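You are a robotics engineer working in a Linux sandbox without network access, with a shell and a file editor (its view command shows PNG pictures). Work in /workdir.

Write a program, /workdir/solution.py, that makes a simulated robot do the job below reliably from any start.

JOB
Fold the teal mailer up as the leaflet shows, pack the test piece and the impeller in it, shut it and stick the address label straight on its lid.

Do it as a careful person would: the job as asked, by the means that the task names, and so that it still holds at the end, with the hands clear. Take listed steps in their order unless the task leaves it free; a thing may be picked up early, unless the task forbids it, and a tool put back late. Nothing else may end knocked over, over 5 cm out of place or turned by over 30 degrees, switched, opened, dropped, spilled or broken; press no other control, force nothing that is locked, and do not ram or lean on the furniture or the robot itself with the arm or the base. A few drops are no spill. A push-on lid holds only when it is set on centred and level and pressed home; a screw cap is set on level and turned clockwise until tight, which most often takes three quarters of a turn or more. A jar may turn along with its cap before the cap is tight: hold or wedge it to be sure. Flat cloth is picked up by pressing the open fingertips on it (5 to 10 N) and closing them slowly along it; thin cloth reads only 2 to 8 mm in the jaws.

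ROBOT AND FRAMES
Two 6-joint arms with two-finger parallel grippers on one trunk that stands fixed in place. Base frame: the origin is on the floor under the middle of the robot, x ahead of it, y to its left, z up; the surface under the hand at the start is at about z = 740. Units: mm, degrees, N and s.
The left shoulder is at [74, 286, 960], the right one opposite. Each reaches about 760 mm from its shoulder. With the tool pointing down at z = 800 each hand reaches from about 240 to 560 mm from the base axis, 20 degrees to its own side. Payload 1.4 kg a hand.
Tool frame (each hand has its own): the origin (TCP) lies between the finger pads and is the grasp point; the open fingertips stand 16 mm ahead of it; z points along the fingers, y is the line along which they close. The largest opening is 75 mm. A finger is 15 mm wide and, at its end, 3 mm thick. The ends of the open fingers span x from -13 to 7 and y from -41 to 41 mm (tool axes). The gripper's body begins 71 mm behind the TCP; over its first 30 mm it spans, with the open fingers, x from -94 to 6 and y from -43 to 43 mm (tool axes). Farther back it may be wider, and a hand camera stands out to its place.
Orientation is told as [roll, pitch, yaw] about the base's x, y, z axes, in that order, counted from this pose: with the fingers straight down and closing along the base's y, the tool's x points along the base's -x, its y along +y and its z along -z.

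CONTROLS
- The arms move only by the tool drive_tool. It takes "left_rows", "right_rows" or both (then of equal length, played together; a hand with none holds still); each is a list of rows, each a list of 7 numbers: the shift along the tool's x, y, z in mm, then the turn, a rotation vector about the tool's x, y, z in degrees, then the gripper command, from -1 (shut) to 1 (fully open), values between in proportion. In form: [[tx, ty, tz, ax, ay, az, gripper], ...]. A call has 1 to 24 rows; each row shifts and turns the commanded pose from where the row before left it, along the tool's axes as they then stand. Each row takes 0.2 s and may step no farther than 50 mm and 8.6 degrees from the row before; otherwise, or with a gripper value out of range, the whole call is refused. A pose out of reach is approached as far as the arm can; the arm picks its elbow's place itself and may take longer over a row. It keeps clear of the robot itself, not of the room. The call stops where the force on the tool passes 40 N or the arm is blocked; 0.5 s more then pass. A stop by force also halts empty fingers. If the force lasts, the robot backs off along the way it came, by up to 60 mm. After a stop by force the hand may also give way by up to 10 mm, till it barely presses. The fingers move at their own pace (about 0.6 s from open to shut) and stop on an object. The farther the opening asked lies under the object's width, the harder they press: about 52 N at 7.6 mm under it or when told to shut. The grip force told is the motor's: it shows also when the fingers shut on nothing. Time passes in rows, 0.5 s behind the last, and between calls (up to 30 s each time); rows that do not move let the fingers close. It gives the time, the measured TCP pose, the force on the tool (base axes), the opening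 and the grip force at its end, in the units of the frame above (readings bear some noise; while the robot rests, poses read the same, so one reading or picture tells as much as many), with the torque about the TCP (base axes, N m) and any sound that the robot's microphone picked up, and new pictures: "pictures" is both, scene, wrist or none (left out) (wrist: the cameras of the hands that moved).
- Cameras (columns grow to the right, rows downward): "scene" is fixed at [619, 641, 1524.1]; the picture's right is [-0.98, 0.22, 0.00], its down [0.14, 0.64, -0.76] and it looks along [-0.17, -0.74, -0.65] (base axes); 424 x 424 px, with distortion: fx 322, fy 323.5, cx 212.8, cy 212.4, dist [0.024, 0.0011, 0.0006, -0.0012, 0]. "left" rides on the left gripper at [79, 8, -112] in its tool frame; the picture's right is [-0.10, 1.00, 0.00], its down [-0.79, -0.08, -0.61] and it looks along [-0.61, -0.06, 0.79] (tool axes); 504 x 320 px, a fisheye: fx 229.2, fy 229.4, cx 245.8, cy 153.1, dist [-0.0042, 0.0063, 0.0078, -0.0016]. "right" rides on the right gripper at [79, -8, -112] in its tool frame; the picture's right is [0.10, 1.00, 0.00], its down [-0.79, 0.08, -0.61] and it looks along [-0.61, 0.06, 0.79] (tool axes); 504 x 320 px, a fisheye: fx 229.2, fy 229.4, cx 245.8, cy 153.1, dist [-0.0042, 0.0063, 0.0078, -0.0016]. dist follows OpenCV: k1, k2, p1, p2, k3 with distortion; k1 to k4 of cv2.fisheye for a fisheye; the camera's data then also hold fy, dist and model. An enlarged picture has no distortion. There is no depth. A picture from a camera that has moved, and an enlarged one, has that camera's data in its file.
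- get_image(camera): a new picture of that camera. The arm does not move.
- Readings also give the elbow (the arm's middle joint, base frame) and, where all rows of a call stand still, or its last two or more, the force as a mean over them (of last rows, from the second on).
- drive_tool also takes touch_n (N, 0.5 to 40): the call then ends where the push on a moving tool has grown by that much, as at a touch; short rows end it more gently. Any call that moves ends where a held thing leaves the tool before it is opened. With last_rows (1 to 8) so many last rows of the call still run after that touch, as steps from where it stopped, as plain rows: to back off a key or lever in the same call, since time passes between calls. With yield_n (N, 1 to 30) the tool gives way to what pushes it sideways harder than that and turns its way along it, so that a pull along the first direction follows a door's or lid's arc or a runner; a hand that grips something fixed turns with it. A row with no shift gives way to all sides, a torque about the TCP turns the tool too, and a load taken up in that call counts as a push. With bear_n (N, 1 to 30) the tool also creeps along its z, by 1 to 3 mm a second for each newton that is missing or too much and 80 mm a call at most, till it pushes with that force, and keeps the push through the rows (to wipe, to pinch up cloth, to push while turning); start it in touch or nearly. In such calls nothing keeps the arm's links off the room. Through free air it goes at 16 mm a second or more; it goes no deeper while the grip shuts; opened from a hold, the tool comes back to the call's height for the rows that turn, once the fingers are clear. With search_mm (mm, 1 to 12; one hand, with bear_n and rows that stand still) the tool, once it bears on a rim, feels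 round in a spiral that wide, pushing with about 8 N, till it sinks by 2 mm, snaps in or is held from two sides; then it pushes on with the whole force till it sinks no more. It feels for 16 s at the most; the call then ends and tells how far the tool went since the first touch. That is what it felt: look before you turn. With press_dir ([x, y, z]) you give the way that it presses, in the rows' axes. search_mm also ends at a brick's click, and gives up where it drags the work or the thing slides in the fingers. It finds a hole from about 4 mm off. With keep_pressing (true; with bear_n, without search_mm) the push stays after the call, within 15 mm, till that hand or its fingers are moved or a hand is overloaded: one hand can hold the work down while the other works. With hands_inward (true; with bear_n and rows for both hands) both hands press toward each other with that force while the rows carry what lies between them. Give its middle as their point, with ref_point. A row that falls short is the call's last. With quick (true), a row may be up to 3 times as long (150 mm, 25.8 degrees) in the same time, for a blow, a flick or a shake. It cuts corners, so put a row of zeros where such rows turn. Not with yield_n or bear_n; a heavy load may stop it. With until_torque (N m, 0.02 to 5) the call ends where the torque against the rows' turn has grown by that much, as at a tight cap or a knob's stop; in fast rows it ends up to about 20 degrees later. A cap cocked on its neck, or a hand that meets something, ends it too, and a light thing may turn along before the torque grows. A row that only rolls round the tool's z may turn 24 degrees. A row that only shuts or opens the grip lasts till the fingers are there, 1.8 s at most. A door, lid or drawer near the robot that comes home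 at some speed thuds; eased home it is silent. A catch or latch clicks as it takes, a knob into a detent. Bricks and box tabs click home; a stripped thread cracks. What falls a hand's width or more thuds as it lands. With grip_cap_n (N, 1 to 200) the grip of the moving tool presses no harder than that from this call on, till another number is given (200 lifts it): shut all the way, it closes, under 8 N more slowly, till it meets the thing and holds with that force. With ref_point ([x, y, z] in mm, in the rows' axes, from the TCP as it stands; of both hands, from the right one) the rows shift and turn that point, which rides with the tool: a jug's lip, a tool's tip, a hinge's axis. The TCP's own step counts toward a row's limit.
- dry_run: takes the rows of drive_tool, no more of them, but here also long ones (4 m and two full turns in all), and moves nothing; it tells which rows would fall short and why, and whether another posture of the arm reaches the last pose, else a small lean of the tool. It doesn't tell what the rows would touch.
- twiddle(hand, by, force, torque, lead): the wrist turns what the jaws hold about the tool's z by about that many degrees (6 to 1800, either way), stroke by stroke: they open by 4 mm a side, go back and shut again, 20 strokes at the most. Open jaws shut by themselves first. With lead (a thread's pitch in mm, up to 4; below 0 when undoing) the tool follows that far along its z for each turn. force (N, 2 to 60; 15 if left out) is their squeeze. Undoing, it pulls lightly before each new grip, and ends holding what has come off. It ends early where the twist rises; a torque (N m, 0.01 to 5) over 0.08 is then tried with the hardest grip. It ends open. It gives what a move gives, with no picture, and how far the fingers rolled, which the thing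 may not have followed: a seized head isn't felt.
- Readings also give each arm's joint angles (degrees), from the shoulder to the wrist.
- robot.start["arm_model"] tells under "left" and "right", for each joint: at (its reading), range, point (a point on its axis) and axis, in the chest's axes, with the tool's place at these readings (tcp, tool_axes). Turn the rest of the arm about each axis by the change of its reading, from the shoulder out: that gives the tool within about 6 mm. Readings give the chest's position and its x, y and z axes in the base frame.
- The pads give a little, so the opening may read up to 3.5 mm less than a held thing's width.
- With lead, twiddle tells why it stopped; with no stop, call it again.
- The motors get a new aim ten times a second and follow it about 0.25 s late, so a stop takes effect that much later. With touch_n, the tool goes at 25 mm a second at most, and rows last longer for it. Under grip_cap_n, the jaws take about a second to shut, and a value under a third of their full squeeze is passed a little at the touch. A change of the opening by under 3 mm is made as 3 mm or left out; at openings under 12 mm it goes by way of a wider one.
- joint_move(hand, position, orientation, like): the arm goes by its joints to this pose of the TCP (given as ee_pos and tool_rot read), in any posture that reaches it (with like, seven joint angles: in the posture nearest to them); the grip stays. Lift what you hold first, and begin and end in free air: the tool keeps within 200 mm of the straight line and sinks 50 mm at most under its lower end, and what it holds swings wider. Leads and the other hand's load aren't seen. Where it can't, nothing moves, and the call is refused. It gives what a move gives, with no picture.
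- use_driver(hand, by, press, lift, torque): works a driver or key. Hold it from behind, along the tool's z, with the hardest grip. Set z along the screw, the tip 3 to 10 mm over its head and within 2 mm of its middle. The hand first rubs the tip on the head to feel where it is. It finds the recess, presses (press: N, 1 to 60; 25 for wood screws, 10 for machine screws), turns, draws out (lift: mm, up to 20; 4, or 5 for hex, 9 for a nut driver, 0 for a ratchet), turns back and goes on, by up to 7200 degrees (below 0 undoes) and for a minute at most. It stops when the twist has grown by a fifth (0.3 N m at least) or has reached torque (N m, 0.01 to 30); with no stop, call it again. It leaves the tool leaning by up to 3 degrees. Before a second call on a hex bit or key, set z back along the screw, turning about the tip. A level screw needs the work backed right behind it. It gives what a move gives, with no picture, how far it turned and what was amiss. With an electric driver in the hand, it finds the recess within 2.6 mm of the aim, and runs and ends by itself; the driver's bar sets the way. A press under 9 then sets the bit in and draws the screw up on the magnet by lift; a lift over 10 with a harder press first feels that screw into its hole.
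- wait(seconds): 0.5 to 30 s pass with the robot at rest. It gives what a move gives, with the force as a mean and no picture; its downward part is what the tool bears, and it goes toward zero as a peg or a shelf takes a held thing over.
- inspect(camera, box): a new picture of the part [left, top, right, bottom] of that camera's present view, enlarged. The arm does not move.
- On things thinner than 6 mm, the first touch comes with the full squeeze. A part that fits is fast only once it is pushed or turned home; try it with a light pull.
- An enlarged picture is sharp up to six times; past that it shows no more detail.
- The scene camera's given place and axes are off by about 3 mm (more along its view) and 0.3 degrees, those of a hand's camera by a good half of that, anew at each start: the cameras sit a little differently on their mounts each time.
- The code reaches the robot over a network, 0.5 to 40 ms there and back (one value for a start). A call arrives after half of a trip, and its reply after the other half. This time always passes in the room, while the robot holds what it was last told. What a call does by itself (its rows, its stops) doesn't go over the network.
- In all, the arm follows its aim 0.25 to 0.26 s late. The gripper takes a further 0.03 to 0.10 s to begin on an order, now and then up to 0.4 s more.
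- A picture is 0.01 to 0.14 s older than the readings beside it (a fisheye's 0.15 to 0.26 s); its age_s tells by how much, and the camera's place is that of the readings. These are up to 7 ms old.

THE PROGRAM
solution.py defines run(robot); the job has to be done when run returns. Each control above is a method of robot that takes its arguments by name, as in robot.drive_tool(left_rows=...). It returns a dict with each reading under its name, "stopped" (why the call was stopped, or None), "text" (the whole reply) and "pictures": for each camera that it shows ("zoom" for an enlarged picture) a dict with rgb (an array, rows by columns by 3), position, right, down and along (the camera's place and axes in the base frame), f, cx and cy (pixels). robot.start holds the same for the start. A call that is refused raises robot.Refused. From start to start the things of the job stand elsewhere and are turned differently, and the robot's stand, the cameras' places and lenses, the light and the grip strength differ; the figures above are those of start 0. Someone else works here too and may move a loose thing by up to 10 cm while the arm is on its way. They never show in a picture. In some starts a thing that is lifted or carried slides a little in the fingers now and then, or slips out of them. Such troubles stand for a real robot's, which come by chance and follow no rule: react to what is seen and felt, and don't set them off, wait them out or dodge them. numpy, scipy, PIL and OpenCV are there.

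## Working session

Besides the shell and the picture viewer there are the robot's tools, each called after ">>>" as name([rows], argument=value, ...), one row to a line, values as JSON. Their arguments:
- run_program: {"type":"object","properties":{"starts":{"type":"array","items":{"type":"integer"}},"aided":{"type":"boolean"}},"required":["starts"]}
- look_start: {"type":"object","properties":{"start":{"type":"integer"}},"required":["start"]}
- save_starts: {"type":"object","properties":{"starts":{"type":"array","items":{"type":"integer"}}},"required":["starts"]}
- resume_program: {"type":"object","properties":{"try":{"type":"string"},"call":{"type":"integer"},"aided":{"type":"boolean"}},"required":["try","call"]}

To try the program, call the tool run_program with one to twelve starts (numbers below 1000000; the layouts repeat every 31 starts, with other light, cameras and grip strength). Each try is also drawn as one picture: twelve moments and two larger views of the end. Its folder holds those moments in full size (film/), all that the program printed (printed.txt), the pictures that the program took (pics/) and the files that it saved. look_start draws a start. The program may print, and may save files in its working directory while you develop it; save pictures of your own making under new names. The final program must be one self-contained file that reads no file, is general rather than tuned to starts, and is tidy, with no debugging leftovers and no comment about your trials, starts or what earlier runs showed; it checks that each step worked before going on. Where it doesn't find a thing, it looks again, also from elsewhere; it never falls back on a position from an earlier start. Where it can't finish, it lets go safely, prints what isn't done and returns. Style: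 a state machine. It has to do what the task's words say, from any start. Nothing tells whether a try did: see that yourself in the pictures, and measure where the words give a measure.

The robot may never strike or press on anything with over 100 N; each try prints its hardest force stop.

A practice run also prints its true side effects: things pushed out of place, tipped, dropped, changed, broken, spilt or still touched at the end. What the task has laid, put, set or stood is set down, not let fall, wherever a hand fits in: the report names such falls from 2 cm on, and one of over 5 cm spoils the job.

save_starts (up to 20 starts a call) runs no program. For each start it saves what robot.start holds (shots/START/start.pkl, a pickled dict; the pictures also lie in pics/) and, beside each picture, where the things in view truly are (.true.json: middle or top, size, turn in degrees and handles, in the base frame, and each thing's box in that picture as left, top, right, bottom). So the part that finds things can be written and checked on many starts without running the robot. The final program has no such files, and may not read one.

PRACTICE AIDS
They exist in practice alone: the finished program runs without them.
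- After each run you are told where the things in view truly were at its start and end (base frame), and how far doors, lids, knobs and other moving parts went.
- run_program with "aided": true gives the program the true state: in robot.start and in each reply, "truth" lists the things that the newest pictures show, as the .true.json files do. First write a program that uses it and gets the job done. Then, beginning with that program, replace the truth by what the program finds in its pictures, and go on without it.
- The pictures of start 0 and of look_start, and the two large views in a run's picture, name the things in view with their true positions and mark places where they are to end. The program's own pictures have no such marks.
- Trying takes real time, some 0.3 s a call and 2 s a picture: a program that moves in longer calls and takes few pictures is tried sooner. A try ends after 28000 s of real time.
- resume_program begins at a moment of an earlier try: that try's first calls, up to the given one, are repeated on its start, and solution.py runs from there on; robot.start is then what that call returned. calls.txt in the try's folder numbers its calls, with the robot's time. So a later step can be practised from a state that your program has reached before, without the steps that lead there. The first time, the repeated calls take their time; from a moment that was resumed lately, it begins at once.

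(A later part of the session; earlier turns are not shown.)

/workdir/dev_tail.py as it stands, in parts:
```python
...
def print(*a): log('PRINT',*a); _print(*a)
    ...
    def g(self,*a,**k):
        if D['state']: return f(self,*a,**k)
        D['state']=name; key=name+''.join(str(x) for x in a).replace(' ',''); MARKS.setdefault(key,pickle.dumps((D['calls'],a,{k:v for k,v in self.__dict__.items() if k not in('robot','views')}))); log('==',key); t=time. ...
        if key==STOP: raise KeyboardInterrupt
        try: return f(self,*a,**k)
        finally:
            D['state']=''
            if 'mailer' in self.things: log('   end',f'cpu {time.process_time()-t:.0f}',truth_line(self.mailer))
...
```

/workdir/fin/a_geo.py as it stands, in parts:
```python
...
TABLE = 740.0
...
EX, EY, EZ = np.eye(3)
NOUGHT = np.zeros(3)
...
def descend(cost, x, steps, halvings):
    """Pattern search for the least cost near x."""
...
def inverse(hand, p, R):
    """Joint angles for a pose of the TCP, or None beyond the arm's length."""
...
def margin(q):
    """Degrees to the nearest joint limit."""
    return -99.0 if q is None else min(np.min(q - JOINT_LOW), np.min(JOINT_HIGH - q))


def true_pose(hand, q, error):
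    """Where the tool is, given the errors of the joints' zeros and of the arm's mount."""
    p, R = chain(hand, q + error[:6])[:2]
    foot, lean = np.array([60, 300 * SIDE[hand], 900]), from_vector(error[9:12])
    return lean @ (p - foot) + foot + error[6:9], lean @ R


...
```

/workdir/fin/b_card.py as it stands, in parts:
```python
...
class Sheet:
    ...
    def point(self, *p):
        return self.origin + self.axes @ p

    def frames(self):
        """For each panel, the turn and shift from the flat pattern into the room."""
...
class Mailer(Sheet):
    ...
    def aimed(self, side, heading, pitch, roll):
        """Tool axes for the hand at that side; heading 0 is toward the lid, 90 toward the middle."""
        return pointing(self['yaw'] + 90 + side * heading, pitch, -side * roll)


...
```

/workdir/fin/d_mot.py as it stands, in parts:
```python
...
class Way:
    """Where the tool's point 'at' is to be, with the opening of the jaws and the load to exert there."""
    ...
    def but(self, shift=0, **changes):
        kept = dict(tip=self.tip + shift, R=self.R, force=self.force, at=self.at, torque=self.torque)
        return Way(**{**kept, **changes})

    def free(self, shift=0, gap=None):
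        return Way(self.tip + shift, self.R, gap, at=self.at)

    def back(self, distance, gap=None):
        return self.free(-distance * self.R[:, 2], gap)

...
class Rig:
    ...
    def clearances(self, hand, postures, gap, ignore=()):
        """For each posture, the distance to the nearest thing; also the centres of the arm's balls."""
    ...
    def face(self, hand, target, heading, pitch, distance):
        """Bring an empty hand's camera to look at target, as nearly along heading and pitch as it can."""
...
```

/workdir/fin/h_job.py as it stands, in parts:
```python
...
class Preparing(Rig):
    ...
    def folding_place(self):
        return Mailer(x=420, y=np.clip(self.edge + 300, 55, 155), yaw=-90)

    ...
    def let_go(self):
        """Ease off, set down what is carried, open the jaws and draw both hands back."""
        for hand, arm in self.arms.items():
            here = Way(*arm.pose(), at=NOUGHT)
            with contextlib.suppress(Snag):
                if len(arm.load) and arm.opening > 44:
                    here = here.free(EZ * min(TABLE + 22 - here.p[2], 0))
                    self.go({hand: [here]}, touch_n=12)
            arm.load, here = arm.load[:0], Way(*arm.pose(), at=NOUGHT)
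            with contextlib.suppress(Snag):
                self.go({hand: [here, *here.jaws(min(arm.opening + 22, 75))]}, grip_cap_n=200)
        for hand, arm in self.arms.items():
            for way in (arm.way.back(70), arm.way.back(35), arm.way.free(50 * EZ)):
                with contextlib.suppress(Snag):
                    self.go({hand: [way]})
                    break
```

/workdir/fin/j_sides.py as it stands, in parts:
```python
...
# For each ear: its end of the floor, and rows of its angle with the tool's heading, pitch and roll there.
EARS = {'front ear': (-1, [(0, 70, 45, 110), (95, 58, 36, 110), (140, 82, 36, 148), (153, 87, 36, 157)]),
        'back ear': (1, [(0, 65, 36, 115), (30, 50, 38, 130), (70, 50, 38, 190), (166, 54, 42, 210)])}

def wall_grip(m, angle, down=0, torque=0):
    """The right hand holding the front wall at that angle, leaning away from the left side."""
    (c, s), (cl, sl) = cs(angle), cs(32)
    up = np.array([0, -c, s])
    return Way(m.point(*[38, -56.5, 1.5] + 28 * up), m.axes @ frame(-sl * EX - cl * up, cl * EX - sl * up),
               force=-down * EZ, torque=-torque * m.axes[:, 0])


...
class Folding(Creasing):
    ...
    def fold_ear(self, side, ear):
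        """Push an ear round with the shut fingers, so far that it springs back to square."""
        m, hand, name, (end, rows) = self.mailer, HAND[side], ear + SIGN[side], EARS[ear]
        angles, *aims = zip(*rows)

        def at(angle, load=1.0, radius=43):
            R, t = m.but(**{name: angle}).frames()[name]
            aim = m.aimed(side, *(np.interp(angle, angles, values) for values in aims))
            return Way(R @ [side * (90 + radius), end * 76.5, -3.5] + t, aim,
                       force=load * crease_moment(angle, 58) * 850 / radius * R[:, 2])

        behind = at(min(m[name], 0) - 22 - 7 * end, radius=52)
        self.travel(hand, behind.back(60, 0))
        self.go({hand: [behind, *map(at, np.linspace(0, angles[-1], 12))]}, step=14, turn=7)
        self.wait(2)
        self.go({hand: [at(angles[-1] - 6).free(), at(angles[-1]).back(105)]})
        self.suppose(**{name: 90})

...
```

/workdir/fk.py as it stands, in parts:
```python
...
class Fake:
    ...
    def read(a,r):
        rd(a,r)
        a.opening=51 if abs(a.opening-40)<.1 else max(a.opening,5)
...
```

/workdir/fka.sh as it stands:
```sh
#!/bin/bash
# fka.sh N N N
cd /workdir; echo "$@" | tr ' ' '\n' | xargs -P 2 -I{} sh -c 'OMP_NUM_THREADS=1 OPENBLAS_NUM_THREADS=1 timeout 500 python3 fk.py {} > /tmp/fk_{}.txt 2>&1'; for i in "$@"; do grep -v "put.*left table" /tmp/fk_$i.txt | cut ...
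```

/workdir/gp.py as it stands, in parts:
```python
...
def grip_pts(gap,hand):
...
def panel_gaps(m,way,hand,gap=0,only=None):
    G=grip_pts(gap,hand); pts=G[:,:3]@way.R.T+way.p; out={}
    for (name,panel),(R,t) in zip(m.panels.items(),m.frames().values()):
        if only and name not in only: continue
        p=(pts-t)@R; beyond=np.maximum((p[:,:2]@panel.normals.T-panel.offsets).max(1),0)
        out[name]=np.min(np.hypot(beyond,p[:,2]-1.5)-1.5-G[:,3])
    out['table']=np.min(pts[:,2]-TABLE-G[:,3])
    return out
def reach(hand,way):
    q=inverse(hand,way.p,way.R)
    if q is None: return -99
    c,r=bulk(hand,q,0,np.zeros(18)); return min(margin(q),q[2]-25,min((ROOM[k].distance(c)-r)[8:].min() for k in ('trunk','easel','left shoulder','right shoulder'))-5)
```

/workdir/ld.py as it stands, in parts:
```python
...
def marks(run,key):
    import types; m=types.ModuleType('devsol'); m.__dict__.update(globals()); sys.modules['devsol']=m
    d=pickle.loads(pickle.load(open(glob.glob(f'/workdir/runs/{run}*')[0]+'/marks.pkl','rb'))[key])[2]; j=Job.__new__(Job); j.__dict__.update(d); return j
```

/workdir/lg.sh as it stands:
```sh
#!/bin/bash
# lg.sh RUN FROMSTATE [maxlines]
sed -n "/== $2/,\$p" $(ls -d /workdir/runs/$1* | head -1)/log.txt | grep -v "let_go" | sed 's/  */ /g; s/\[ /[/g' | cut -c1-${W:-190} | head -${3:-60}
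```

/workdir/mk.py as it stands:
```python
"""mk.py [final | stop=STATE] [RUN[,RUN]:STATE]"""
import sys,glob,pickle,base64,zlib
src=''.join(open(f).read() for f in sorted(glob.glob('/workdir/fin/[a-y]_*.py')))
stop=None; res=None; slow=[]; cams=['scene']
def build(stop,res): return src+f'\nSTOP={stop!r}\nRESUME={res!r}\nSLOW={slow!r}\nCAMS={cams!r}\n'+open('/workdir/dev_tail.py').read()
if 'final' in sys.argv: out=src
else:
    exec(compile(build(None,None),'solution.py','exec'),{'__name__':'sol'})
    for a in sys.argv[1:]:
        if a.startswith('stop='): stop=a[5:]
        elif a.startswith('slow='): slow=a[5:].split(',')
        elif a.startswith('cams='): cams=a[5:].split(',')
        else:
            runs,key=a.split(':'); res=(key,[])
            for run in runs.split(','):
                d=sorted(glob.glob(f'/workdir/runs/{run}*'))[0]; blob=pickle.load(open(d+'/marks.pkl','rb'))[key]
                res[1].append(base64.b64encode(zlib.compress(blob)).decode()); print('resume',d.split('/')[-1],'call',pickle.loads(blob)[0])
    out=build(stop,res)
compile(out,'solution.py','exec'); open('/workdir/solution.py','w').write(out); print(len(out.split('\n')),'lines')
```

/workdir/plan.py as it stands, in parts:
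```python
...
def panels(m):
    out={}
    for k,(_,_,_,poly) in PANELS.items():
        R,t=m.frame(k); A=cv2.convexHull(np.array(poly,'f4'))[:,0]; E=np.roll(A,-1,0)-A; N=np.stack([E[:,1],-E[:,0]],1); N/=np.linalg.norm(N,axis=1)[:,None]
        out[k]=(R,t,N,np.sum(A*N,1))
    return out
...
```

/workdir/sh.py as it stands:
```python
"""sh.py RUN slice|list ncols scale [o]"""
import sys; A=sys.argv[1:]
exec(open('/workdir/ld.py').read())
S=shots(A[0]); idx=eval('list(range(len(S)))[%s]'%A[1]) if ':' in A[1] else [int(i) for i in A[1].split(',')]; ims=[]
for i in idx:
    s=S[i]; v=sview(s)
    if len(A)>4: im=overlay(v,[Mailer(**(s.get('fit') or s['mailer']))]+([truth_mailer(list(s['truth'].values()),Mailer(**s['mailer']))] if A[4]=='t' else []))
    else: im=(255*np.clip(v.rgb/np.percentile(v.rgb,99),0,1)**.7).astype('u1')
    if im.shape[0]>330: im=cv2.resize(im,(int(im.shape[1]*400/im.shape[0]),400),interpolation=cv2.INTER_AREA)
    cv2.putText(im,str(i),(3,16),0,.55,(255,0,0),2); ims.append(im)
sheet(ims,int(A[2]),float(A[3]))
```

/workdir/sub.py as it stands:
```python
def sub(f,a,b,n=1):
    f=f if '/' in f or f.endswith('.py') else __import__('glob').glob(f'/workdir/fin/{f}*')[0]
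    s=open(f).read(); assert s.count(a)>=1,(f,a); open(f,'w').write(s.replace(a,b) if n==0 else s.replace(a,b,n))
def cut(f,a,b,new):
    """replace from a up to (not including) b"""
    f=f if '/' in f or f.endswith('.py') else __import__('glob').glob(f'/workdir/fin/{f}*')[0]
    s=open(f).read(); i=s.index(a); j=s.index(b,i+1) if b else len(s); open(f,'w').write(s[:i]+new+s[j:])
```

>>> resume_program(try="067_start0", call=245, aided=true)

```text
start 0: the program ran to its end; ended at 553 s after 35 calls; force stops 1, the hardest at 40 N; side effects: sp box right roll is still touched; sp box right inner is still touched; picture: runs/070_start0/film.png
truly, at the start (base frame, mm): teal mailer middle [487.0, -158.0, 741.0], turned 99.0 degrees; test piece middle [434.0, 111.0, 749.0], turned 162.0 degrees; teal mailer inside top [483.0, -158.0, 743.0], turned 99.0 degrees; impeller middle [428.0, 209.0, 749.0], turned -119.0 degrees; address label middle [477.0, -477.0, 815.0], turned -125.0 degrees; teal mailer lid middle [315.0, -185.0, 741.0], turned to -0.0 degrees (shut 90.0, open 0.0); teal mailer back wall middle [400.0, -172.0, 741.0], turned to -0.0 degrees (shut 90.0, open 0.0); teal mailer left lid wing middle [331.0, -289.0, 741.0], turned to 0.0 degrees (shut 90.0, open 0.0); teal mailer tuck flap middle [233.0, -198.0, 741.0], turned to -0.0 degrees (shut 90.0, open 0.0); teal mailer left back ear middle [420.0, -285.0, 741.0], turned to 0.0 degrees (shut 90.0, open 0.0); teal mailer right lid wing middle [298.0, -81.0, 741.0], turned to 0.0 degrees (shut 90.0, open 0.0); teal mailer right back ear middle [384.0, -58.0, 741.0], turned to 0.0 degrees (shut 90.0, open 0.0); teal mailer left outer wall middle [507.0, -281.0, 741.0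], turned to -0.0 degrees (shut 90.0, open 0.0); teal mailer right inner wall middle [457.0, 34.0, 741.0], turned to 0.0 degrees (shut 90.0, open 0.0); teal mailer right wall top middle [462.0, 0.0, 741.0], turned to 0.0 degrees (shut 90.0, open 0.0); teal mailer right outer wall middle [468.0, -34.0, 741.0], turned to -0.0 degrees (shut 90.0, open 0.0)
truly, at the end (base frame, mm): teal mailer middle [396.0, 88.0, 770.0], turned -85.0 degrees; test piece middle [546.0, 381.0, 749.0], turned -81.0 degrees; teal mailer inside top [400.0, 89.0, 772.0], turned -85.0 degrees; impeller middle [423.0, 440.0, 749.0], turned -98.0 degrees; address label middle [477.0, -477.0, 815.0], turned -125.0 degrees; teal mailer right wall top middle [404.0, 5.0, 860.0], turned to 23.0 degrees (shut 90.0, open 0.0); teal mailer right inner wall middle [403.0, 20.0, 891.0], turned to -0.7 degrees (shut 90.0, open 0.0); teal mailer right outer wall middle [404.0, 1.0, 826.0], turned to 79.6 degrees (shut 90.0, open 0.0); teal mailer left back ear middle [421.0, 183.0, 779.0], turned to 96.6 degrees (shut 90.0, open 0.0); teal mailer left lid wing middle [452.0, 225.0, 858.0], turned to -0.1 degrees (shut 90.0, open 0.0); teal mailer right front ear middle [347.0, 7.0, 831.0], turned to 92.3 degrees (shut 90.0, open 0.0); teal mailer right back ear middle [436.0, 15.0, 823.0], turned to 96.6 degrees (shut 90.0, open 0.0); teal mailer right lid wing middle [445.0, 41.0, 909.0], turned to 83.9 degrees (shut 90.0, open 0.0); teal mailer lid middle [461.0, 124.0, 884.0], turned to -5.3 degrees (shut 90.0, open 0.0); teal mailer left front ear middle [332.0, 180.0, 786.0], turned to 90.2 degrees (shut 90.0, open 0.0); teal mailer back wall middle [453.0, 101.0, 801.0], turned to 87.3 degrees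 (shut 90.0, open 0.0)
truly, parts that move: teal mailer lid turns from 90 (shut) to 0 (open) degrees: -0 at the start, -5.3 to -0 on the way, -5.3 at the end; teal mailer back wall turns from 90 (shut) to 0 (open) degrees: -0 at the start, -0 to 90.3 on the way, 87.3 at the end; teal mailer left lid wing turns from 90 (shut) to 0 (open) degrees: 0 at the start, -0.1 to 0 on the way, -0.1 at the end; teal mailer tuck flap turns from 90 (shut) to 0 (open) degrees: -0 at the start, -1.2 to -0 on the way, -1.2 at the end; teal mailer left back ear turns from 90 (shut) to 0 (open) degrees: 0 at the start, 0 to 96.9 on the way, 96.6 at the end; teal mailer right lid wing turns from 90 (shut) to 0 (open) degrees: 0 at the start, 0 to 153.4 on the way, 83.9 at the end; teal mailer right back ear turns from 90 (shut) to 0 (open) degrees: 0 at the start, -32.2 to 172 on the way, 96.6 at the end; teal mailer left outer wall turns from 90 (shut) to 0 (open) degrees: -0 at the start, -0 to 19.5 on the way, 5.4 at the end
close_side: stopped in row 6 (right hand): the force on the tool passed its limit at 40 N (the readings are from after the stop); the commanded pose is now the measured one
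```

```bash
cd /workdir; ./lg.sh 070 fold_ears1 130 | sed 's/fE-=.*//'
```

```text
[245 483s] == fold_ears1
[249 486s] fit [0, 1] seen 0.93 box 420,57,-92 tilt 0 err 1.4,-2.5,0.4 f=89/90 b=89/90 bE+=-31 
[252 497s] fold_ear:1457 r tip [50.2 -42.2 20.6] err [-3.7 -9.4 -1.2] push [-0.2 -1.6 -0.1] gap 0.0
[254 502s] fold_ear:1459 r tip [139.7 -40.6 80.4] err [0.9 -3.4 -3.2] push [0.5 -0.1 0.7] gap 0.0
[258 516s] fold_ear:1457 r tip [42.8 53.6 35.9] err [-6.7 12.2 14.2] push [-0.2 2. -0.7] gap 0.0
[260 520s] fold_ear:1459 r tip [112. -4.7 92.2] err [-0.7 -0.3 0.3] push [0.1 0. 0. ] gap 0.0
[260 520s] end cpu 3 box 423,62,-90 tilt 0 err -1.6,-7.5,-1.6 f=89/90 b=89/90 fE+=90/91 bE+=90/97 wing+=0/14 
[260 520s] == close_side1
[264 524s] fit [2, 3] seen 0.89 box 423,62,-90 tilt 0 err 1.5,-3.6,-0.4 f=89/90 b=91/90 flap=-3/-1 fE+=90 bE+=90 wing+=0/14 
[266 531s] raise_side:1517 l tip [-89.4 -0.8 17.6] err [-1.5 2.2 0.5] push [-0.2 -1. 1.4] gap 2.2
[267 532s] raise_side:1518 r tip [180.4 -3.1 98.5] err [-1.1 -3.1 -2.2] push [0.9 -0.5 0.2] gap 0.0
[268 535s] raise_side:1519 r tip [109.8 0. 73.5] err [10.4 0. -15.8] push [-4.1 -0.5 1.1] gap 0.0
[268 535s] raise_side:1519 l tip [-92.7 -3.1 13.8] err [-2.7 -0.1 -0.2] push [2.1 -0.3 -7. ] gap 2.3
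[271 536s] fit [4, 5] seen 0.74 box 420,66,-90 tilt 1 err 1.3,-3.6,0.8 f=89/90 b=90 flap=-3 fE+=90/91 bE+=90/97 outer+=86/79 top+=0/-10 inner+=0/-13 wing+=0/16 
[271 536s] rule_out the side has not come up [16865, 6772]
[272 539s] roll:1534 r tip [107.6 2.4 73.1] err [10.6 2.4 -16.9] push [-4.8 0. 1.7] gap 47.9
[273 542s] roll:1535 r tip [117.8 14.6 77.3] err [21.8 14.6 37.3] push [-6.1 3. -12.3] gap 47.2
[273 542s] roll:1535 l tip [-107.8 1. 12.3] err [-17.8 4. -1.7] push [3.6 -3.5 1.1] gap 2.6
[274 544s] roll:1537 r tip [81. 15.6 73. ] err [-15. 35.6 42. ] push [-1.2 0.3 -10.7] gap 11.2
[274 544s] roll:1537 l tip [-107.5 0.6 12.5] err [-17.5 3.6 -1.5] push [1.6 -3.7 1.3] gap 2.6
[275 545s] roll:1542 r tip [74.1 16.4 73.9] err [-15.9 36.4 42.9] push [-1.4 1. -11.5] gap 0.0
[276 547s] STOP stopped in row 6 (right hand): the force on the tool passed its limit at 40 N (the readings are from after the stop); the commanded pose is now the measured one
[276 547s] stopped at {'left': array([23. , 30.1, 120.4, 7.4, 104.5, 23.4]), 'right': array([40.5, 36.1, 94. , 25.4, 107.2, 40.1])}
[276 547s] roll:1543 r tip [78.7 10.2 85.7] err [0. 0. 0.] push [0.4 -0.8 1.4] gap 0.0
[276 547s] end cpu 3 box 428,87,-85 tilt 0 err -6.7,-24.6,-4.2 f=89/90 b=90 flap=-3 fE+=90/92 bE+=90/97 outer+=86/85 top+=0/27 inner+=0/-3 wing+=0/126 
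[276 547s] PRINT close_side: stopped in row 6 (right hand): the force on the tool passed its limit at 40 N (the readings are from after the stop); the commanded pose is now the measured one
```

```bash
cd /workdir; python3 sh.py 070 2:6 4 0.8 t
```

```text
(no output)
```

View /workdir/pics/m.png

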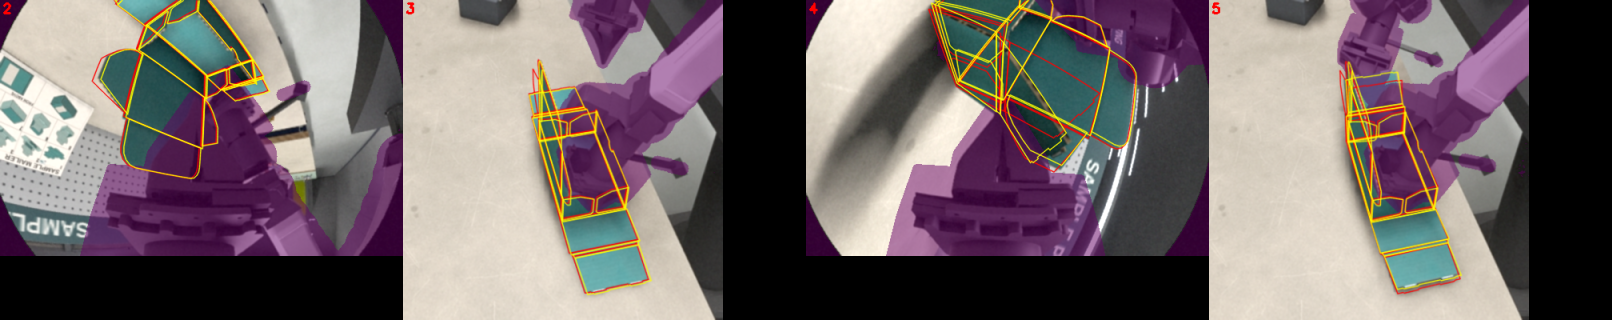

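```bash
cd /workdir; cat > /tmp/t.py <<'E'
exec(open('/workdir/gp.py').read())
j=marks('070','fold_ears1'); m=j.mailer; hand='right'; arm=j.arms[hand]
def play(steps,**k):
    for h in steps:
        print('play',h,len(steps[h]))
        Q=np.array([s[0] for s in steps[h]]); worst={}
        for i,(a,b) in enumerate(zip(Q,Q[1:])):
            for f in (0,.25,.5,.75):
                p,R=true_pose(h,a+(b-a)*f,j.arms[h].error); g=panel_gaps(j.mailer,Way(p,R,at=NOUGHT),h,0)
                for k,v in g.items():
                    if v<worst.get(k,(14,))[0]: worst[k]=(round(v),i)
        print('   ',worst)
        if len(Q)>20 and '-v' in sys.argv:
            for q in Q[::3]: p,R=true_pose(h,q,j.arms[h].error); print(q,(p-m.origin)@m.axes,j.clearances(h,[q],0)[0])
j.play=play; j.wait=lambda s:None
j.face(hand,m.point(20,10,50),m['yaw']+140,45,300)
for e in EARS: j.fold_ear(1,e)
E
python3 /tmp/t.py; sed -n 253,260p runs/070_start0/calls.txt
```

```text
play right 8
    {}
play right 10
    {}
play right 26
    {'front ear+': (-1, 24), 'wing+': (-1, 22), 'floor': (13, 18), 'front': (3, 24), 'lid': (9, 22)}
play right 8
    {'floor': (13, 0), 'front': (3, 0), 'lid': (10, 0), 'front ear+': (0, 0), 'wing+': (3, 1)}
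play right 25
    {}
play right 29
    {'back ear+': (-1, 6), 'outer+': (13, 10), 'wing+': (0, 14), 'front ear+': (-1, 27), 'floor': (13, 23), 'front': (4, 26), 'back': (13, 27)}
play right 7
    {'floor': (13, 0), 'front ear+': (0, 0)}
253 499.6 s wait
254 501.7 s drive_tool
255 507.7 s drive_tool
256 508.4 s drive_tool
257 513.8 s drive_tool
258 515.5 s drive_tool
259 518.0 s wait
260 519.9 s drive_tool
```

```bash
cd /workdir; cat > /tmp/t.py <<'E'
exec(open('/workdir/gp.py').read())
base=dict(front=90,back=90,x=420,y=55,yaw=-90)
G=grip_pts(0,'right')
def gaps(m,way,skip):
    pts=G[:,:3]@way.R.T+way.p; out={}; far=G[:,2]<-5
    for name in ('front','back','lid','wing+','front ear+','back ear+','outer+','inner+','floor'):
        panel=m.panels[name]; R,t=FR[name]; p=(pts-t)@R; beyond=np.maximum((p[:,:2]@panel.normals.T-panel.offsets).max(1),0); d=np.hypot(beyond,p[:,2]-1.5)-1.5-G[:,3]
        out[name]=d[far].min()+8 if name==skip else d[far].min()+4 if name in('front','back','floor','outer+') or 'ear' in name else d.min()
    out['table']=np.min(pts[:,2]-TABLE-G[:,3])
    return out
H,P,Rl=np.arange(30,111,8),np.arange(20,57,6),np.arange(90,271,15)
for ear,end,angs,other in (('front ear',-1,np.r_[-15,np.arange(0,166,15)],{'back ear+':-32}),('back ear',1,np.r_[-62,np.arange(-45,166,15)],{'front ear+':93})):
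    C=np.zeros((len(angs),len(H),len(P),len(Rl))); W=np.empty(C.shape,object)
    for i,a in enumerate(angs):
        m=Mailer(**base,**other,**{ear+'+':max(a,-32 if end>0 else 0)}); FR=m.frames(); R,t=m.but(**{ear+'+':a}).frames()[ear+'+']; tip=R@[90+(52 if i==0 else 43),end*76.5,-3.5]+t
        for (h,hh),(p,pp),(r,rr) in itertools.product(enumerate(H),enumerate(P),enumerate(Rl)):
            w=Way(tip,m.aimed(1,hh,pp,rr)); g=gaps(m,w,ear+'+'); k=min(g,key=g.get)
            if g[k]>0:
                g['reach']=min(margin(inverse('right',w.p+dy*EY,w.R)) for dy in (0,100))+3; k=min(g,key=g.get)
            C[i,h,p,r]=g[k]; W[i,h,p,r]=k
    from scipy.ndimage import minimum_filter
    cost=np.exp(-np.minimum(C,22)/4)*100; acc=cost[0].copy(); back=[]
    for i in range(1,len(angs)):
        best=np.full(acc.shape,np.inf); arg=np.zeros(acc.shape+(3,),int); pad=np.pad(acc,2,constant_values=np.inf)
        for d in itertools.product((-1,0,1),(-1,0,1),(-2,-1,0,1,2)):
            c=pad[2+d[0]:2+d[0]+len(H),2+d[1]:2+d[1]+len(P),2+d[2]:2+d[2]+len(Rl)]+.3*np.sum(np.square(d)); s=c<best; best[s]=c[s]; arg[s]=d
        acc=best+cost[i]; back.append(arg)
    x=np.array(np.unravel_index(acc.argmin(),acc.shape)); path=[x]
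    for arg in back[::-1]: x=x+arg[tuple(x)]; path.append(x)
    for i,x in enumerate(path[::-1]): print(ear,angs[i],H[x[0]],P[x[1]],Rl[x[2]],round(C[(i,*x)]),W[(i,*x)],'| best',round(C[i].max()))
E
time python3 /tmp/t.py
```

```text
front ear -15 54 32 90 19 table | best 20
front ear 0 54 32 90 17 front ear+ | best 19
front ear 15 54 32 90 19 table | best 19
front ear 30 54 32 90 19 table | best 20
front ear 45 54 32 90 19 table | best 20
front ear 60 54 32 90 19 table | best 19
front ear 75 62 32 105 18 table | best 19
front ear 90 62 32 135 16 table | best 19
front ear 105 70 38 165 13 wing+ | best 19
front ear 120 78 38 165 11 wing+ | best 18
front ear 135 86 38 165 12 front ear+ | best 14
front ear 150 94 38 165 11 front ear+ | best 12
front ear 165 102 38 165 9 front | best 11
back ear -62 86 26 90 19 back ear+ | best 19
back ear -45 86 20 105 11 table | best 11
back ear -30 94 26 90 14 back ear+ | best 18
back ear -15 102 26 105 15 back ear+ | best 18
back ear 0 102 26 105 17 back ear+ | best 17
back ear 15 102 26 90 18 back ear+ | best 18
back ear 30 102 32 90 19 table | best 19
back ear 45 94 32 90 19 table | best 19
back ear 60 86 32 90 19 table | best 19
back ear 75 78 32 90 19 table | best 19
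back ear 90 78 32 90 19 table | best 19
back ear 105 78 26 90 17 front ear+ | best 17
back ear 120 70 26 90 11 front ear+ | best 12
back ear 135 62 26 90 8 front ear+ | best 11
back ear 150 54 20 105 6 front ear+ | best 13
back ear 165 54 26 90 3 back | best 15
real	1m0.449s
user	1m0.410s
sys	0m0.085s
```

```bash
cd /workdir; sed -i "s/for ear,end,angs,other in (('front ear',-1,np.r_\[-15,np.arange(0,166,15)\],{'back ear+':-32}),('back ear',1,np.r_\[-62,np.arange(-45,166,15)\],{'front ear+':93})):/for ear,end,angs,other in (('back ear',1,np.r_[-62,-35,-10,15,40,60,75,80,85,90,95,105,115,125,135,150,165],{'front ear+':93}),):/" /tmp/t.py; time python3 /tmp/t.py
```

```text
back ear -62 94 26 90 19 table | best 19
back ear -35 94 26 90 13 back ear+ | best 17
back ear -10 102 26 105 16 back ear+ | best 17
back ear 15 102 26 90 18 back ear+ | best 18
back ear 40 94 32 90 19 table | best 19
back ear 60 86 32 90 19 table | best 19
back ear 75 78 32 90 19 table | best 19
back ear 80 78 32 90 19 table | best 19
back ear 85 78 32 90 19 table | best 19
back ear 90 78 32 90 19 table | best 19
back ear 95 78 26 90 18 inner+ | best 19
back ear 105 78 26 90 17 front ear+ | best 17
back ear 115 78 26 90 13 front ear+ | best 13
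back ear 125 70 26 90 11 front ear+ | best 11
back ear 135 62 26 90 8 front ear+ | best 11
back ear 150 54 20 105 6 front ear+ | best 13
back ear 165 54 26 90 3 back | best 15
real	0m35.010s
user	0m35.084s
sys	0m0.092s
```

```bash
cd /workdir; cat > /tmp/t2.py <<'E'
src=open('/tmp/t.py').read(); exec(src[:src.index('H,P,Rl')])
def rate(ear,end,other,angs,X,show=False):
    global FR
    tot=0
    for a in np.r_[-15 if end<0 else -62,np.arange(0 if end<0 else -40,angs[-1]+1,8 if not show else 6)]:
        m=Mailer(**base,**other,**{ear+'+':max(a,-32 if end>0 else 0)}); FR=m.frames(); R,t=m.but(**{ear+'+':a}).frames()[ear+'+']; tip=R@[90+(52 if a in(-15,-62) else 43),end*76.5,-3.5]+t
        aim=[np.interp(a,angs,v) for v in X.reshape(-1,3).T]; w=Way(tip,m.aimed(1,*aim)); g=gaps(m,w,ear+'+'); g['reach']=min(margin(inverse('right',w.p+dy*EY,w.R)) for dy in (0,100))+3
        g['wing+']-=3; g[ear+'+']+=4
        tot+=sum(np.exp(-np.array(list(g.values()))/4))
        if show and min(g.values())<13: print(a,np.round(aim),{k:round(v) for k,v in g.items() if v<14})
    return tot
for ear,end,other,angs,X in (('back ear',1,{'front ear+':93},[0,45,75,100,166],[[75,32,100],[55,36,110],[45,38,150],[45,40,200],[54,42,210]]),('front ear',-1,{'back ear+':-32},[0,75,115,153],[[54,32,95],[60,33,105],[72,36,150],[92,37,165]])):
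    X=np.array(X,float).ravel(); x,c=descend(lambda x:rate(ear,end,other,angs,x),X,np.tile([8,4,16.],len(angs)),2); print(ear,c,[(a,*v) for a,v in zip(angs,x.reshape(-1,3).astype(int).tolist())]); rate(ear,end,other,angs,x,True)
E
time python3 /tmp/t2.py
```

```text
back ear 3.992968848867231 [(0, 97, 25, 92), (45, 109, 36, 86), (75, 15, 27, 102), (100, 63, 43, 200), (166, 60, 47, 230)]
92 [ 48.  38. 169.] {'wing+': 7, 'front ear+': 12}
98 [ 59.  42. 192.] {'front ear+': 7}
104 [ 63.  43. 202.] {'front ear+': 5}
110 [ 63.  44. 205.] {'front ear+': 4}
116 [ 62.  44. 207.] {'front ear+': 3}
122 [ 62.  44. 210.] {'front ear+': 3}
128 [ 62.  45. 213.] {'front ear+': 3}
134 [ 61.  45. 215.] {'front ear+': 3}
140 [ 61.  45. 218.] {'front ear+': 3}
146 [ 61.  46. 221.] {'wing+': 13, 'front ear+': 5}
152 [ 61.  46. 224.] {'wing+': 10, 'front ear+': 7}
158 [ 60.  47. 226.] {'wing+': 7, 'front ear+': 9}
164 [ 60.  47. 229.] {'lid': 13, 'wing+': 3, 'front ear+': 11}
front ear 0.7583925287950078 [(0, 30, 48, 95), (75, 44, 34, 89), (115, 60, 36, 166), (153, 110, 42, 173)]
real	1m19.149s
user	1m19.030s
sys	0m0.114s
```

```bash
cd /workdir; python3 - <<'E'
s=open('/tmp/t.py').read()
i=s.index('for ear,end,angs,other in'); j=s.index('\n',i)
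open('/tmp/t3.py','w').write(s[:i]+"for ear,end,angs,other in (('back ear',1,np.r_[-62,np.arange(-45,166,15)],{'front ear+':0}),):"+s[j:])
open('/tmp/t4.py','w').write(s[:i]+"for ear,end,angs,other in (('front ear',-1,np.r_[-15,np.arange(0,166,15)],{'back ear+':95}),):"+s[j:])
E
python3 /tmp/t3.py > /tmp/o3 & python3 /tmp/t4.py; wait; cat /tmp/o3
```

```text
front ear -15 54 32 90 19 table | best 20
front ear 0 54 32 90 17 front ear+ | best 19
front ear 15 54 32 90 19 table | best 19
front ear 30 54 32 90 19 table | best 20
front ear 45 54 32 90 19 table | best 20
front ear 60 54 32 90 19 table | best 19
front ear 75 62 32 105 18 table | best 19
front ear 90 62 32 135 16 table | best 19
front ear 105 70 38 165 13 wing+ | best 19
front ear 120 78 38 165 9 back ear+ | best 16
front ear 135 86 38 165 12 front ear+ | best 12
front ear 150 94 38 165 11 front ear+ | best 12
front ear 165 102 38 165 9 front | best 11
back ear -62 86 26 90 19 back ear+ | best 19
back ear -45 86 20 105 11 table | best 11
back ear -30 86 26 90 13 back ear+ | best 18
back ear -15 86 26 90 15 back ear+ | best 17
back ear 0 86 26 105 15 back ear+ | best 17
back ear 15 78 26 105 16 back ear+ | best 18
back ear 30 70 26 105 16 back ear+ | best 19
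back ear 45 62 26 105 17 back ear+ | best 19
back ear 60 54 26 105 17 table | best 19
back ear 75 46 32 120 17 table | best 19
back ear 90 38 32 135 16 table | best 19
back ear 105 38 38 165 13 wing+ | best 19
back ear 120 46 44 195 12 front | best 18
back ear 135 54 50 225 13 front ear+ | best 16
back ear 150 54 50 225 16 back ear+ | best 16
back ear 165 46 50 240 16 back ear+ | best 16
```

```bash
cd /workdir; cat > /tmp/e.py <<'E'
exec(open('/workdir/sub.py').read())
cut('j_','EARS = {','def wall_grip','''EARS = {'back ear': (1, [(0, 82, 28, 95), (60, 54, 28, 105), (90, 38, 33, 135), (105, 38, 38, 165), (120, 44, 44, 195),
                         (135, 52, 49, 222), (165, 48, 50, 238)]),
        'front ear': (-1, [(0, 54, 34, 95), (75, 60, 33, 105), (105, 66, 37, 158), (135, 86, 38, 167), (154, 98, 39, 168)])}


''')
E
python3 /tmp/e.py; python3 mk.py; L=12 ./fka.sh 0 6;  python3 mk.py 064_start0:fold_ears-1
```

```text
1738 lines
--- 0 robot 351 cpu 29 calls 134
[69 199s]   ! fold_ear 1457 left trunk -5
[70 203s]   ! fold_ear 1458 left trunk 0
[92 257s]   ! fold_ear 1457 right trunk -3
[94 264s]   ! fold_ear 1458 right trunk 2
--- 6 robot 193 cpu 23 calls 72
[52 134s]   ! bend_back 1353 right feeder 5
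[68 187s] PRINT fold_ears: the left hand cannot reach [518. 318. 788.]
resume 064_start0 call 213
1738 lines
```

>>> resume_program(try="064_start0", call=213, aided=true)

```text
start 0: the program ran to its end; ended at 526 s after 49 calls; force stops 0; side effects: none; picture: runs/071_start0/film.png
truly, at the start (base frame, mm): teal mailer middle [487.0, -158.0, 741.0], turned 99.0 degrees; test piece middle [434.0, 111.0, 749.0], turned 162.0 degrees; teal mailer inside top [483.0, -158.0, 743.0], turned 99.0 degrees; impeller middle [428.0, 209.0, 749.0], turned -119.0 degrees; address label middle [477.0, -477.0, 815.0], turned -125.0 degrees; teal mailer lid middle [315.0, -185.0, 741.0], turned to -0.0 degrees (shut 90.0, open 0.0); teal mailer back wall middle [400.0, -172.0, 741.0], turned to -0.0 degrees (shut 90.0, open 0.0); teal mailer left lid wing middle [331.0, -289.0, 741.0], turned to 0.0 degrees (shut 90.0, open 0.0); teal mailer tuck flap middle [233.0, -198.0, 741.0], turned to -0.0 degrees (shut 90.0, open 0.0); teal mailer left back ear middle [420.0, -285.0, 741.0], turned to 0.0 degrees (shut 90.0, open 0.0); teal mailer right lid wing middle [298.0, -81.0, 741.0], turned to 0.0 degrees (shut 90.0, open 0.0); teal mailer right back ear middle [384.0, -58.0, 741.0], turned to 0.0 degrees (shut 90.0, open 0.0); teal mailer left outer wall middle [507.0, -281.0, 741.0], turned to -0.0 degrees (shut 90.0, open 0.0); teal mailer right inner wall middle [457.0, 34.0, 741.0], turned to 0.0 degrees (shut 90.0, open 0.0); teal mailer right wall top middle [462.0, 0.0, 741.0], turned to 0.0 degrees (shut 90.0, open 0.0); teal mailer right outer wall middle [468.0, -34.0, 741.0], turned to -0.0 degrees (shut 90.0, open 0.0)
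truly, at the end (base frame, mm): teal mailer middle [422.0, 57.0, 741.0], turned -90.0 degrees; test piece middle [546.0, 381.0, 749.0], turned -81.0 degrees; teal mailer inside top [426.0, 57.0, 743.0], turned -90.0 degrees; impeller middle [423.0, 440.0, 749.0], turned -98.0 degrees; address label middle [477.0, -477.0, 815.0], turned -125.0 degrees; teal mailer left front ear middle [366.0, 147.0, 781.0], turned to 91.2 degrees (shut 90.0, open 0.0); teal mailer right front ear middle [346.0, -57.0, 765.0], turned to 0.1 degrees (shut 90.0, open 0.0); teal mailer left back ear middle [454.0, 146.0, 771.0], turned to 91.5 degrees (shut 90.0, open 0.0); teal mailer left lid wing middle [479.0, 162.0, 860.0], turned to -0.6 degrees (shut 90.0, open 0.0); teal mailer left outer wall middle [423.0, 182.0, 742.0], turned to 0.1 degrees (shut 90.0, open 0.0); teal mailer front wall middle [346.0, 58.0, 766.0], turned to 50.9 degrees (shut 90.0, open 0.0); teal mailer left wall top middle [423.0, 217.0, 742.0], turned to -0.0 degrees (shut 90.0, open 0.0); teal mailer right inner wall middle [421.0, -137.0, 742.0], turned to -0.1 degrees (shut 90.0, open 0.0); teal mailer right wall top middle [421.0, -103.0, 742.0], turned to 0.1 degrees (shut 90.0, open 0.0); teal mailer right outer wall middle [421.0, -68.0, 742.0], turned to 0.1 degrees (shut 90.0, open 0.0); teal mailer lid middle [478.0, 57.0, 859.0], turned to -0.6 degrees (shut 90.0, open 0.0)
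truly, parts that move: teal mailer lid turns from 90 (shut) to 0 (open) degrees: -0 at the start, -0.6 to -0 on the way, -0.6 at the end; teal mailer back wall turns from 90 (shut) to 0 (open) degrees: -0 at the start, -0 to 92.4 on the way, 90.7 at the end; teal mailer left lid wing turns from 90 (shut) to 0 (open) degrees: 0 at the start, -0.6 to 0.2 on the way, -0.6 at the end; teal mailer tuck flap turns from 90 (shut) to 0 (open) degrees: -0 at the start, -1.3 to -0 on the way, -1.2 at the end; teal mailer left back ear turns from 90 (shut) to 0 (open) degrees: 0 at the start, -32.9 to 172 on the way, 91.5 at the end; teal mailer right lid wing turns from 90 (shut) to 0 (open) degrees: 0 at the start, 0 to 0.3 on the way, 0.3 at the end; teal mailer right back ear turns from 90 (shut) to 0 (open) degrees: 0 at the start, -32.9 to 172 on the way, 97.5 at the end; teal mailer left outer wall turns from 90 (shut) to 0 (open) degrees: -0 at the start, -0 to 0.1 on the way, 0.1 at the end
fold_ears: row 20 (row 20: the arm would meet the robot's body; short by 7.0 mm and 7.0 degrees)
```

```bash
cd /workdir; ./lg.sh 071 fold_ears-1 130 | grep -v "clasp:\|pull_up"
```

```text
[213 417s] == fold_ears-1
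[217 421s] fit [0, 1] seen 0.91 box 420,57,-92 tilt 0 err 1.5,-3.8,0.1 f=83/84 b=88/87 bE+=-32/-33 bE-=-33
[220 436s] fold_ear:1458 l tip [-43.9 51.1 30.8] err [5.9 9.9 8.8] push [-0.2 1.3 0.2] gap 0.0
[222 441s] fold_ear:1460 l tip [-98.7 -4.1 103.7] err [1.2 -0.2 1.2] push [-0.1 0.4 -0.7] gap 0.0
[226 455s] fold_ear:1458 l tip [-48.7 -50.8 23.7] err [4.8 -15.1 -0.5] push [0.3 -1. -0.8] gap 0.0
[228 460s] fold_ear:1460 l tip [-133.6 -25.2 90.5] err [0.8 -0.8 0.2] push [-0.2 0.3 0.3] gap 0.0
[228 460s] end cpu 3 box 420,57,-92 tilt 0 err 1.5,-3.8,0.1 f=83/84 b=88/80 bE+=-32 fE-=90/97 bE-=90/97
[228 460s] == clasp
[232 464s] fit [2, 3] seen 0.77 box 420,57,-92 tilt 0 err 1.7,-3.6,0.3 f=83/84 b=79/80 bE+=-32/-33 fE-=90/97 bE-=90/97
[240 478s] fit [4, 5] seen 0.92 box 419,57,-92 tilt 0 err 1.3,-4.0,0.3 f=90/90 b=89/90 bE+=-32/-33 fE-=90/97 bE-=90
[246 491s] end cpu 4 box 419,57,-92 tilt 0 err 1.3,-4.0,0.3 f=90/90 b=90/91 bE+=-32 fE-=90/92 bE-=90/92
[246 491s] == fold_ears1
[250 494s] fit [6, 7] seen 0.94 box 419,57,-92 tilt 0 err 1.6,-3.2,0.4 f=90/90 b=90/91 bE+=-32 fE-=90/92 bE-=90/92
[253 510s] fold_ear:1458 r tip [45.1 51.5 31.6] err [-4.6 11.1 10.2] push [-0.3 1.7 0.1] gap 0.0
[255 515s] fold_ear:1460 r tip [98.7 -3.6 100.7] err [-1.2 1.1 -1.1] push [0.9 -1.1 1.7] gap 0.0
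[256 519s] stopped at {'left': array([26.5, 31.2, 118.6, 6.9, 101.6, 19.4]), 'right': array([14. , 24.2, 161.1, -50.7, 61. , 49.1])}
[256 519s] end cpu 3 box 422,57,-90 tilt 0 err -1.4,-3.2,-1.6 f=90/90 b=90/91 bE+=90 fE-=90/91 bE-=90/92
[256 519s] PRINT fold_ears: row 20 (row 20: the arm would meet the robot's body; short by 7.0 mm and 7.0 degrees)
[258 522s] stopped at {'left': array([26.4, 31.3, 119. , 6.1, 101.3, 19.1]), 'right': array([14. , 24.2, 161.2, -50.7, 60.9, 49.1])}
[260 524s] stopped at {'left': array([28.3, 17.1, 122.3, 17.7, 102.1, 21. ]), 'right': array([14. , 24.2, 161.3, -50.9, 61. , 49.1])}
[261 525s] stopped at {'left': array([28.3, 17. , 122.3, 17.7, 102.1, 21. ]), 'right': array([14. , 24.2, 161.3, -50.9, 61. , 49.1])}
[262 526s] stopped at {'left': array([28.3, 17. , 122.3, 17.7, 102.1, 21. ]), 'right': array([14. , 24.2, 161.2, -50.9, 61. , 49.1])}
```

```bash
cd /workdir; python3 - <<'E'
for f in ('/tmp/t3.py','/tmp/t4.py'):
    s=open(f).read()
    s=s.replace("g['reach']=min(margin(inverse('right',w.p+dy*EY,w.R)) for dy in (0,100))+3","g['reach']=min(reach('right',v.free(np.array(d))) for d in ((-6,-8,0),(6,108,0)) for v in ([w,w.back(40)] if i==0 else [w,w.back(100)] if i==len(angs)-1 else [w]))+3")
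    s=s.replace("if g[k]>0:","if g[k]>5:").replace("C[i,h,p,r]=g[k];","C[i,h,p,r]=g[k] if g[k]>5 else -9;")
    open(f,'w').write(s)
E
python3 /tmp/t3.py > /tmp/o3 & python3 /tmp/t4.py; wait; cat /tmp/o3
```

```text
front ear -15 70 26 90 19 table | best 20
front ear 0 62 26 90 18 front ear+ | best 18
front ear 15 62 26 90 19 table | best 19
front ear 30 62 32 90 19 table | best 20
front ear 45 62 32 90 19 table | best 20
front ear 60 62 32 90 19 table | best 19
front ear 75 62 32 105 18 table | best 19
front ear 90 62 32 135 16 table | best 19
front ear 105 70 38 165 13 wing+ | best 19
front ear 120 78 38 165 9 back ear+ | best 16
front ear 135 86 38 165 12 front ear+ | best 12
front ear 150 94 38 165 11 front ear+ | best 12
front ear 165 102 38 165 9 front | best 11
back ear -62 86 26 90 19 back ear+ | best 19
back ear -45 86 20 105 11 table | best 11
back ear -30 86 26 90 13 back ear+ | best 18
back ear -15 86 26 90 15 back ear+ | best 17
back ear 0 86 26 105 15 back ear+ | best 17
back ear 15 78 26 105 16 back ear+ | best 18
back ear 30 70 26 105 16 back ear+ | best 19
back ear 45 62 26 105 17 back ear+ | best 19
back ear 60 54 26 105 17 table | best 19
back ear 75 46 32 120 17 table | best 19
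back ear 90 38 32 135 16 table | best 19
back ear 105 38 38 165 13 wing+ | best 19
back ear 120 46 44 195 12 front | best 18
back ear 135 54 50 225 13 front ear+ | best 16
back ear 150 54 50 225 16 back ear+ | best 16
back ear 165 46 50 240 16 back ear+ | best 16
```

```bash
cd /workdir; sed -i 's/for d in ((-6,-8,0),(6,108,0))/for d in ((-6,-8,0),(6,108,0),(-6,-110,0),(6,-215,0),(-6,-215,0))/' /tmp/t3.py /tmp/t4.py; python3 /tmp/t3.py > /tmp/o3 & python3 /tmp/t4.py; wait; cat /tmp/o3
```

```text
front ear -15 70 26 90 19 table | best 20
front ear 0 62 26 90 18 front ear+ | best 18
front ear 15 62 26 90 19 table | best 19
front ear 30 62 32 90 19 table | best 20
front ear 45 62 32 90 19 table | best 20
front ear 60 62 32 90 19 table | best 19
front ear 75 62 32 105 18 table | best 19
front ear 90 62 32 135 16 table | best 19
front ear 105 70 38 165 13 wing+ | best 19
front ear 120 78 38 165 9 back ear+ | best 16
front ear 135 86 38 165 12 front ear+ | best 12
front ear 150 94 38 165 11 front ear+ | best 12
front ear 165 102 44 165 8 front | best 10
back ear -62 78 26 90 13 reach | best 16
back ear -45 78 20 90 10 back ear+ | best 10
back ear -30 78 26 90 14 back ear+ | best 18
back ear -15 78 26 90 14 back ear+ | best 17
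back ear 0 78 26 90 14 back ear+ | best 16
back ear 15 78 26 105 16 back ear+ | best 16
back ear 30 70 26 105 16 back ear+ | best 17
back ear 45 62 26 105 17 back ear+ | best 19
back ear 60 54 26 105 17 table | best 19
back ear 75 46 32 120 17 table | best 19
back ear 90 38 32 135 16 table | best 19
back ear 105 38 38 165 13 wing+ | best 19
back ear 120 46 44 195 12 front | best 18
back ear 135 54 50 225 13 front ear+ | best 16
back ear 150 54 50 225 16 back ear+ | best 16
back ear 165 46 50 240 16 back ear+ | best 16
```

```bash
cd /workdir; cat > /tmp/e.py <<'E'
exec(open('/workdir/sub.py').read())
sub('j_','(0, 82, 28, 95), (60, 54, 28, 105)','(10, 76, 27, 92), (60, 54, 28, 105)')
sub('j_','(0, 54, 34, 95), (75, 60, 33, 105)','(-15, 72, 30, 95), (15, 64, 31, 95), (75, 62, 33, 105)')
sub('j_','behind.back(60, 0)','behind.back(42, 0)')
sub('h_',"for way in (arm.way.back(70), arm.way.back(35), arm.way.free(50 * EZ)):","for way in (arm.way.back(70), arm.way.back(35), arm.way.free(50 * EZ), arm.way.free(40 * (EX + EZ))):")
E
python3 /tmp/e.py; python3 mk.py; L=12 ./fka.sh 0 6;  python3 mk.py 071:fold_ears1
```

```text
1738 lines
--- 0 robot 351 cpu 21 calls 135
--- 6 robot 360 cpu 24 calls 139
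[52 134s]   ! bend_back 1353 right feeder 5
[93 252s]   ! fold_ear 1458 right feeder -6
[97 264s]   ! fold_ear 1457 right feeder -2
[99 273s]   ! fold_ear 1458 right feeder -2
[102 279s]   ! fold_ear 1460 right feeder 1
resume 071_start0 call 246
1738 lines
```

```bash
cd /workdir; cat > /tmp/e.py <<'E'
exec(open('/workdir/sub.py').read())
sub('h_','np.clip(self.edge + 300, 55, 155)','np.clip(self.edge + 325, 55, 182)')
E
python3 /tmp/e.py; python3 mk.py; L=12 ./fka.sh 6 11 29 27; python3 mk.py 071:fold_ears1
```

```text
1738 lines
--- 6 robot 358 cpu 32 calls 140
[52 135s]   ! bend_back 1353 right feeder 5
[94 252s]   ! fold_ear 1458 right feeder 3
[138 354s]   ! seat 1560 arms 8
[139 356s]   ! release 1588 arms 6
--- 11 robot 345 cpu 30 calls 135
[89 239s]   ! fold_ear 1458 right feeder 2
--- 29 robot 339 cpu 31 calls 132
--- 27 robot 334 cpu 32 calls 132
resume 071_start0 call 246
1738 lines
```

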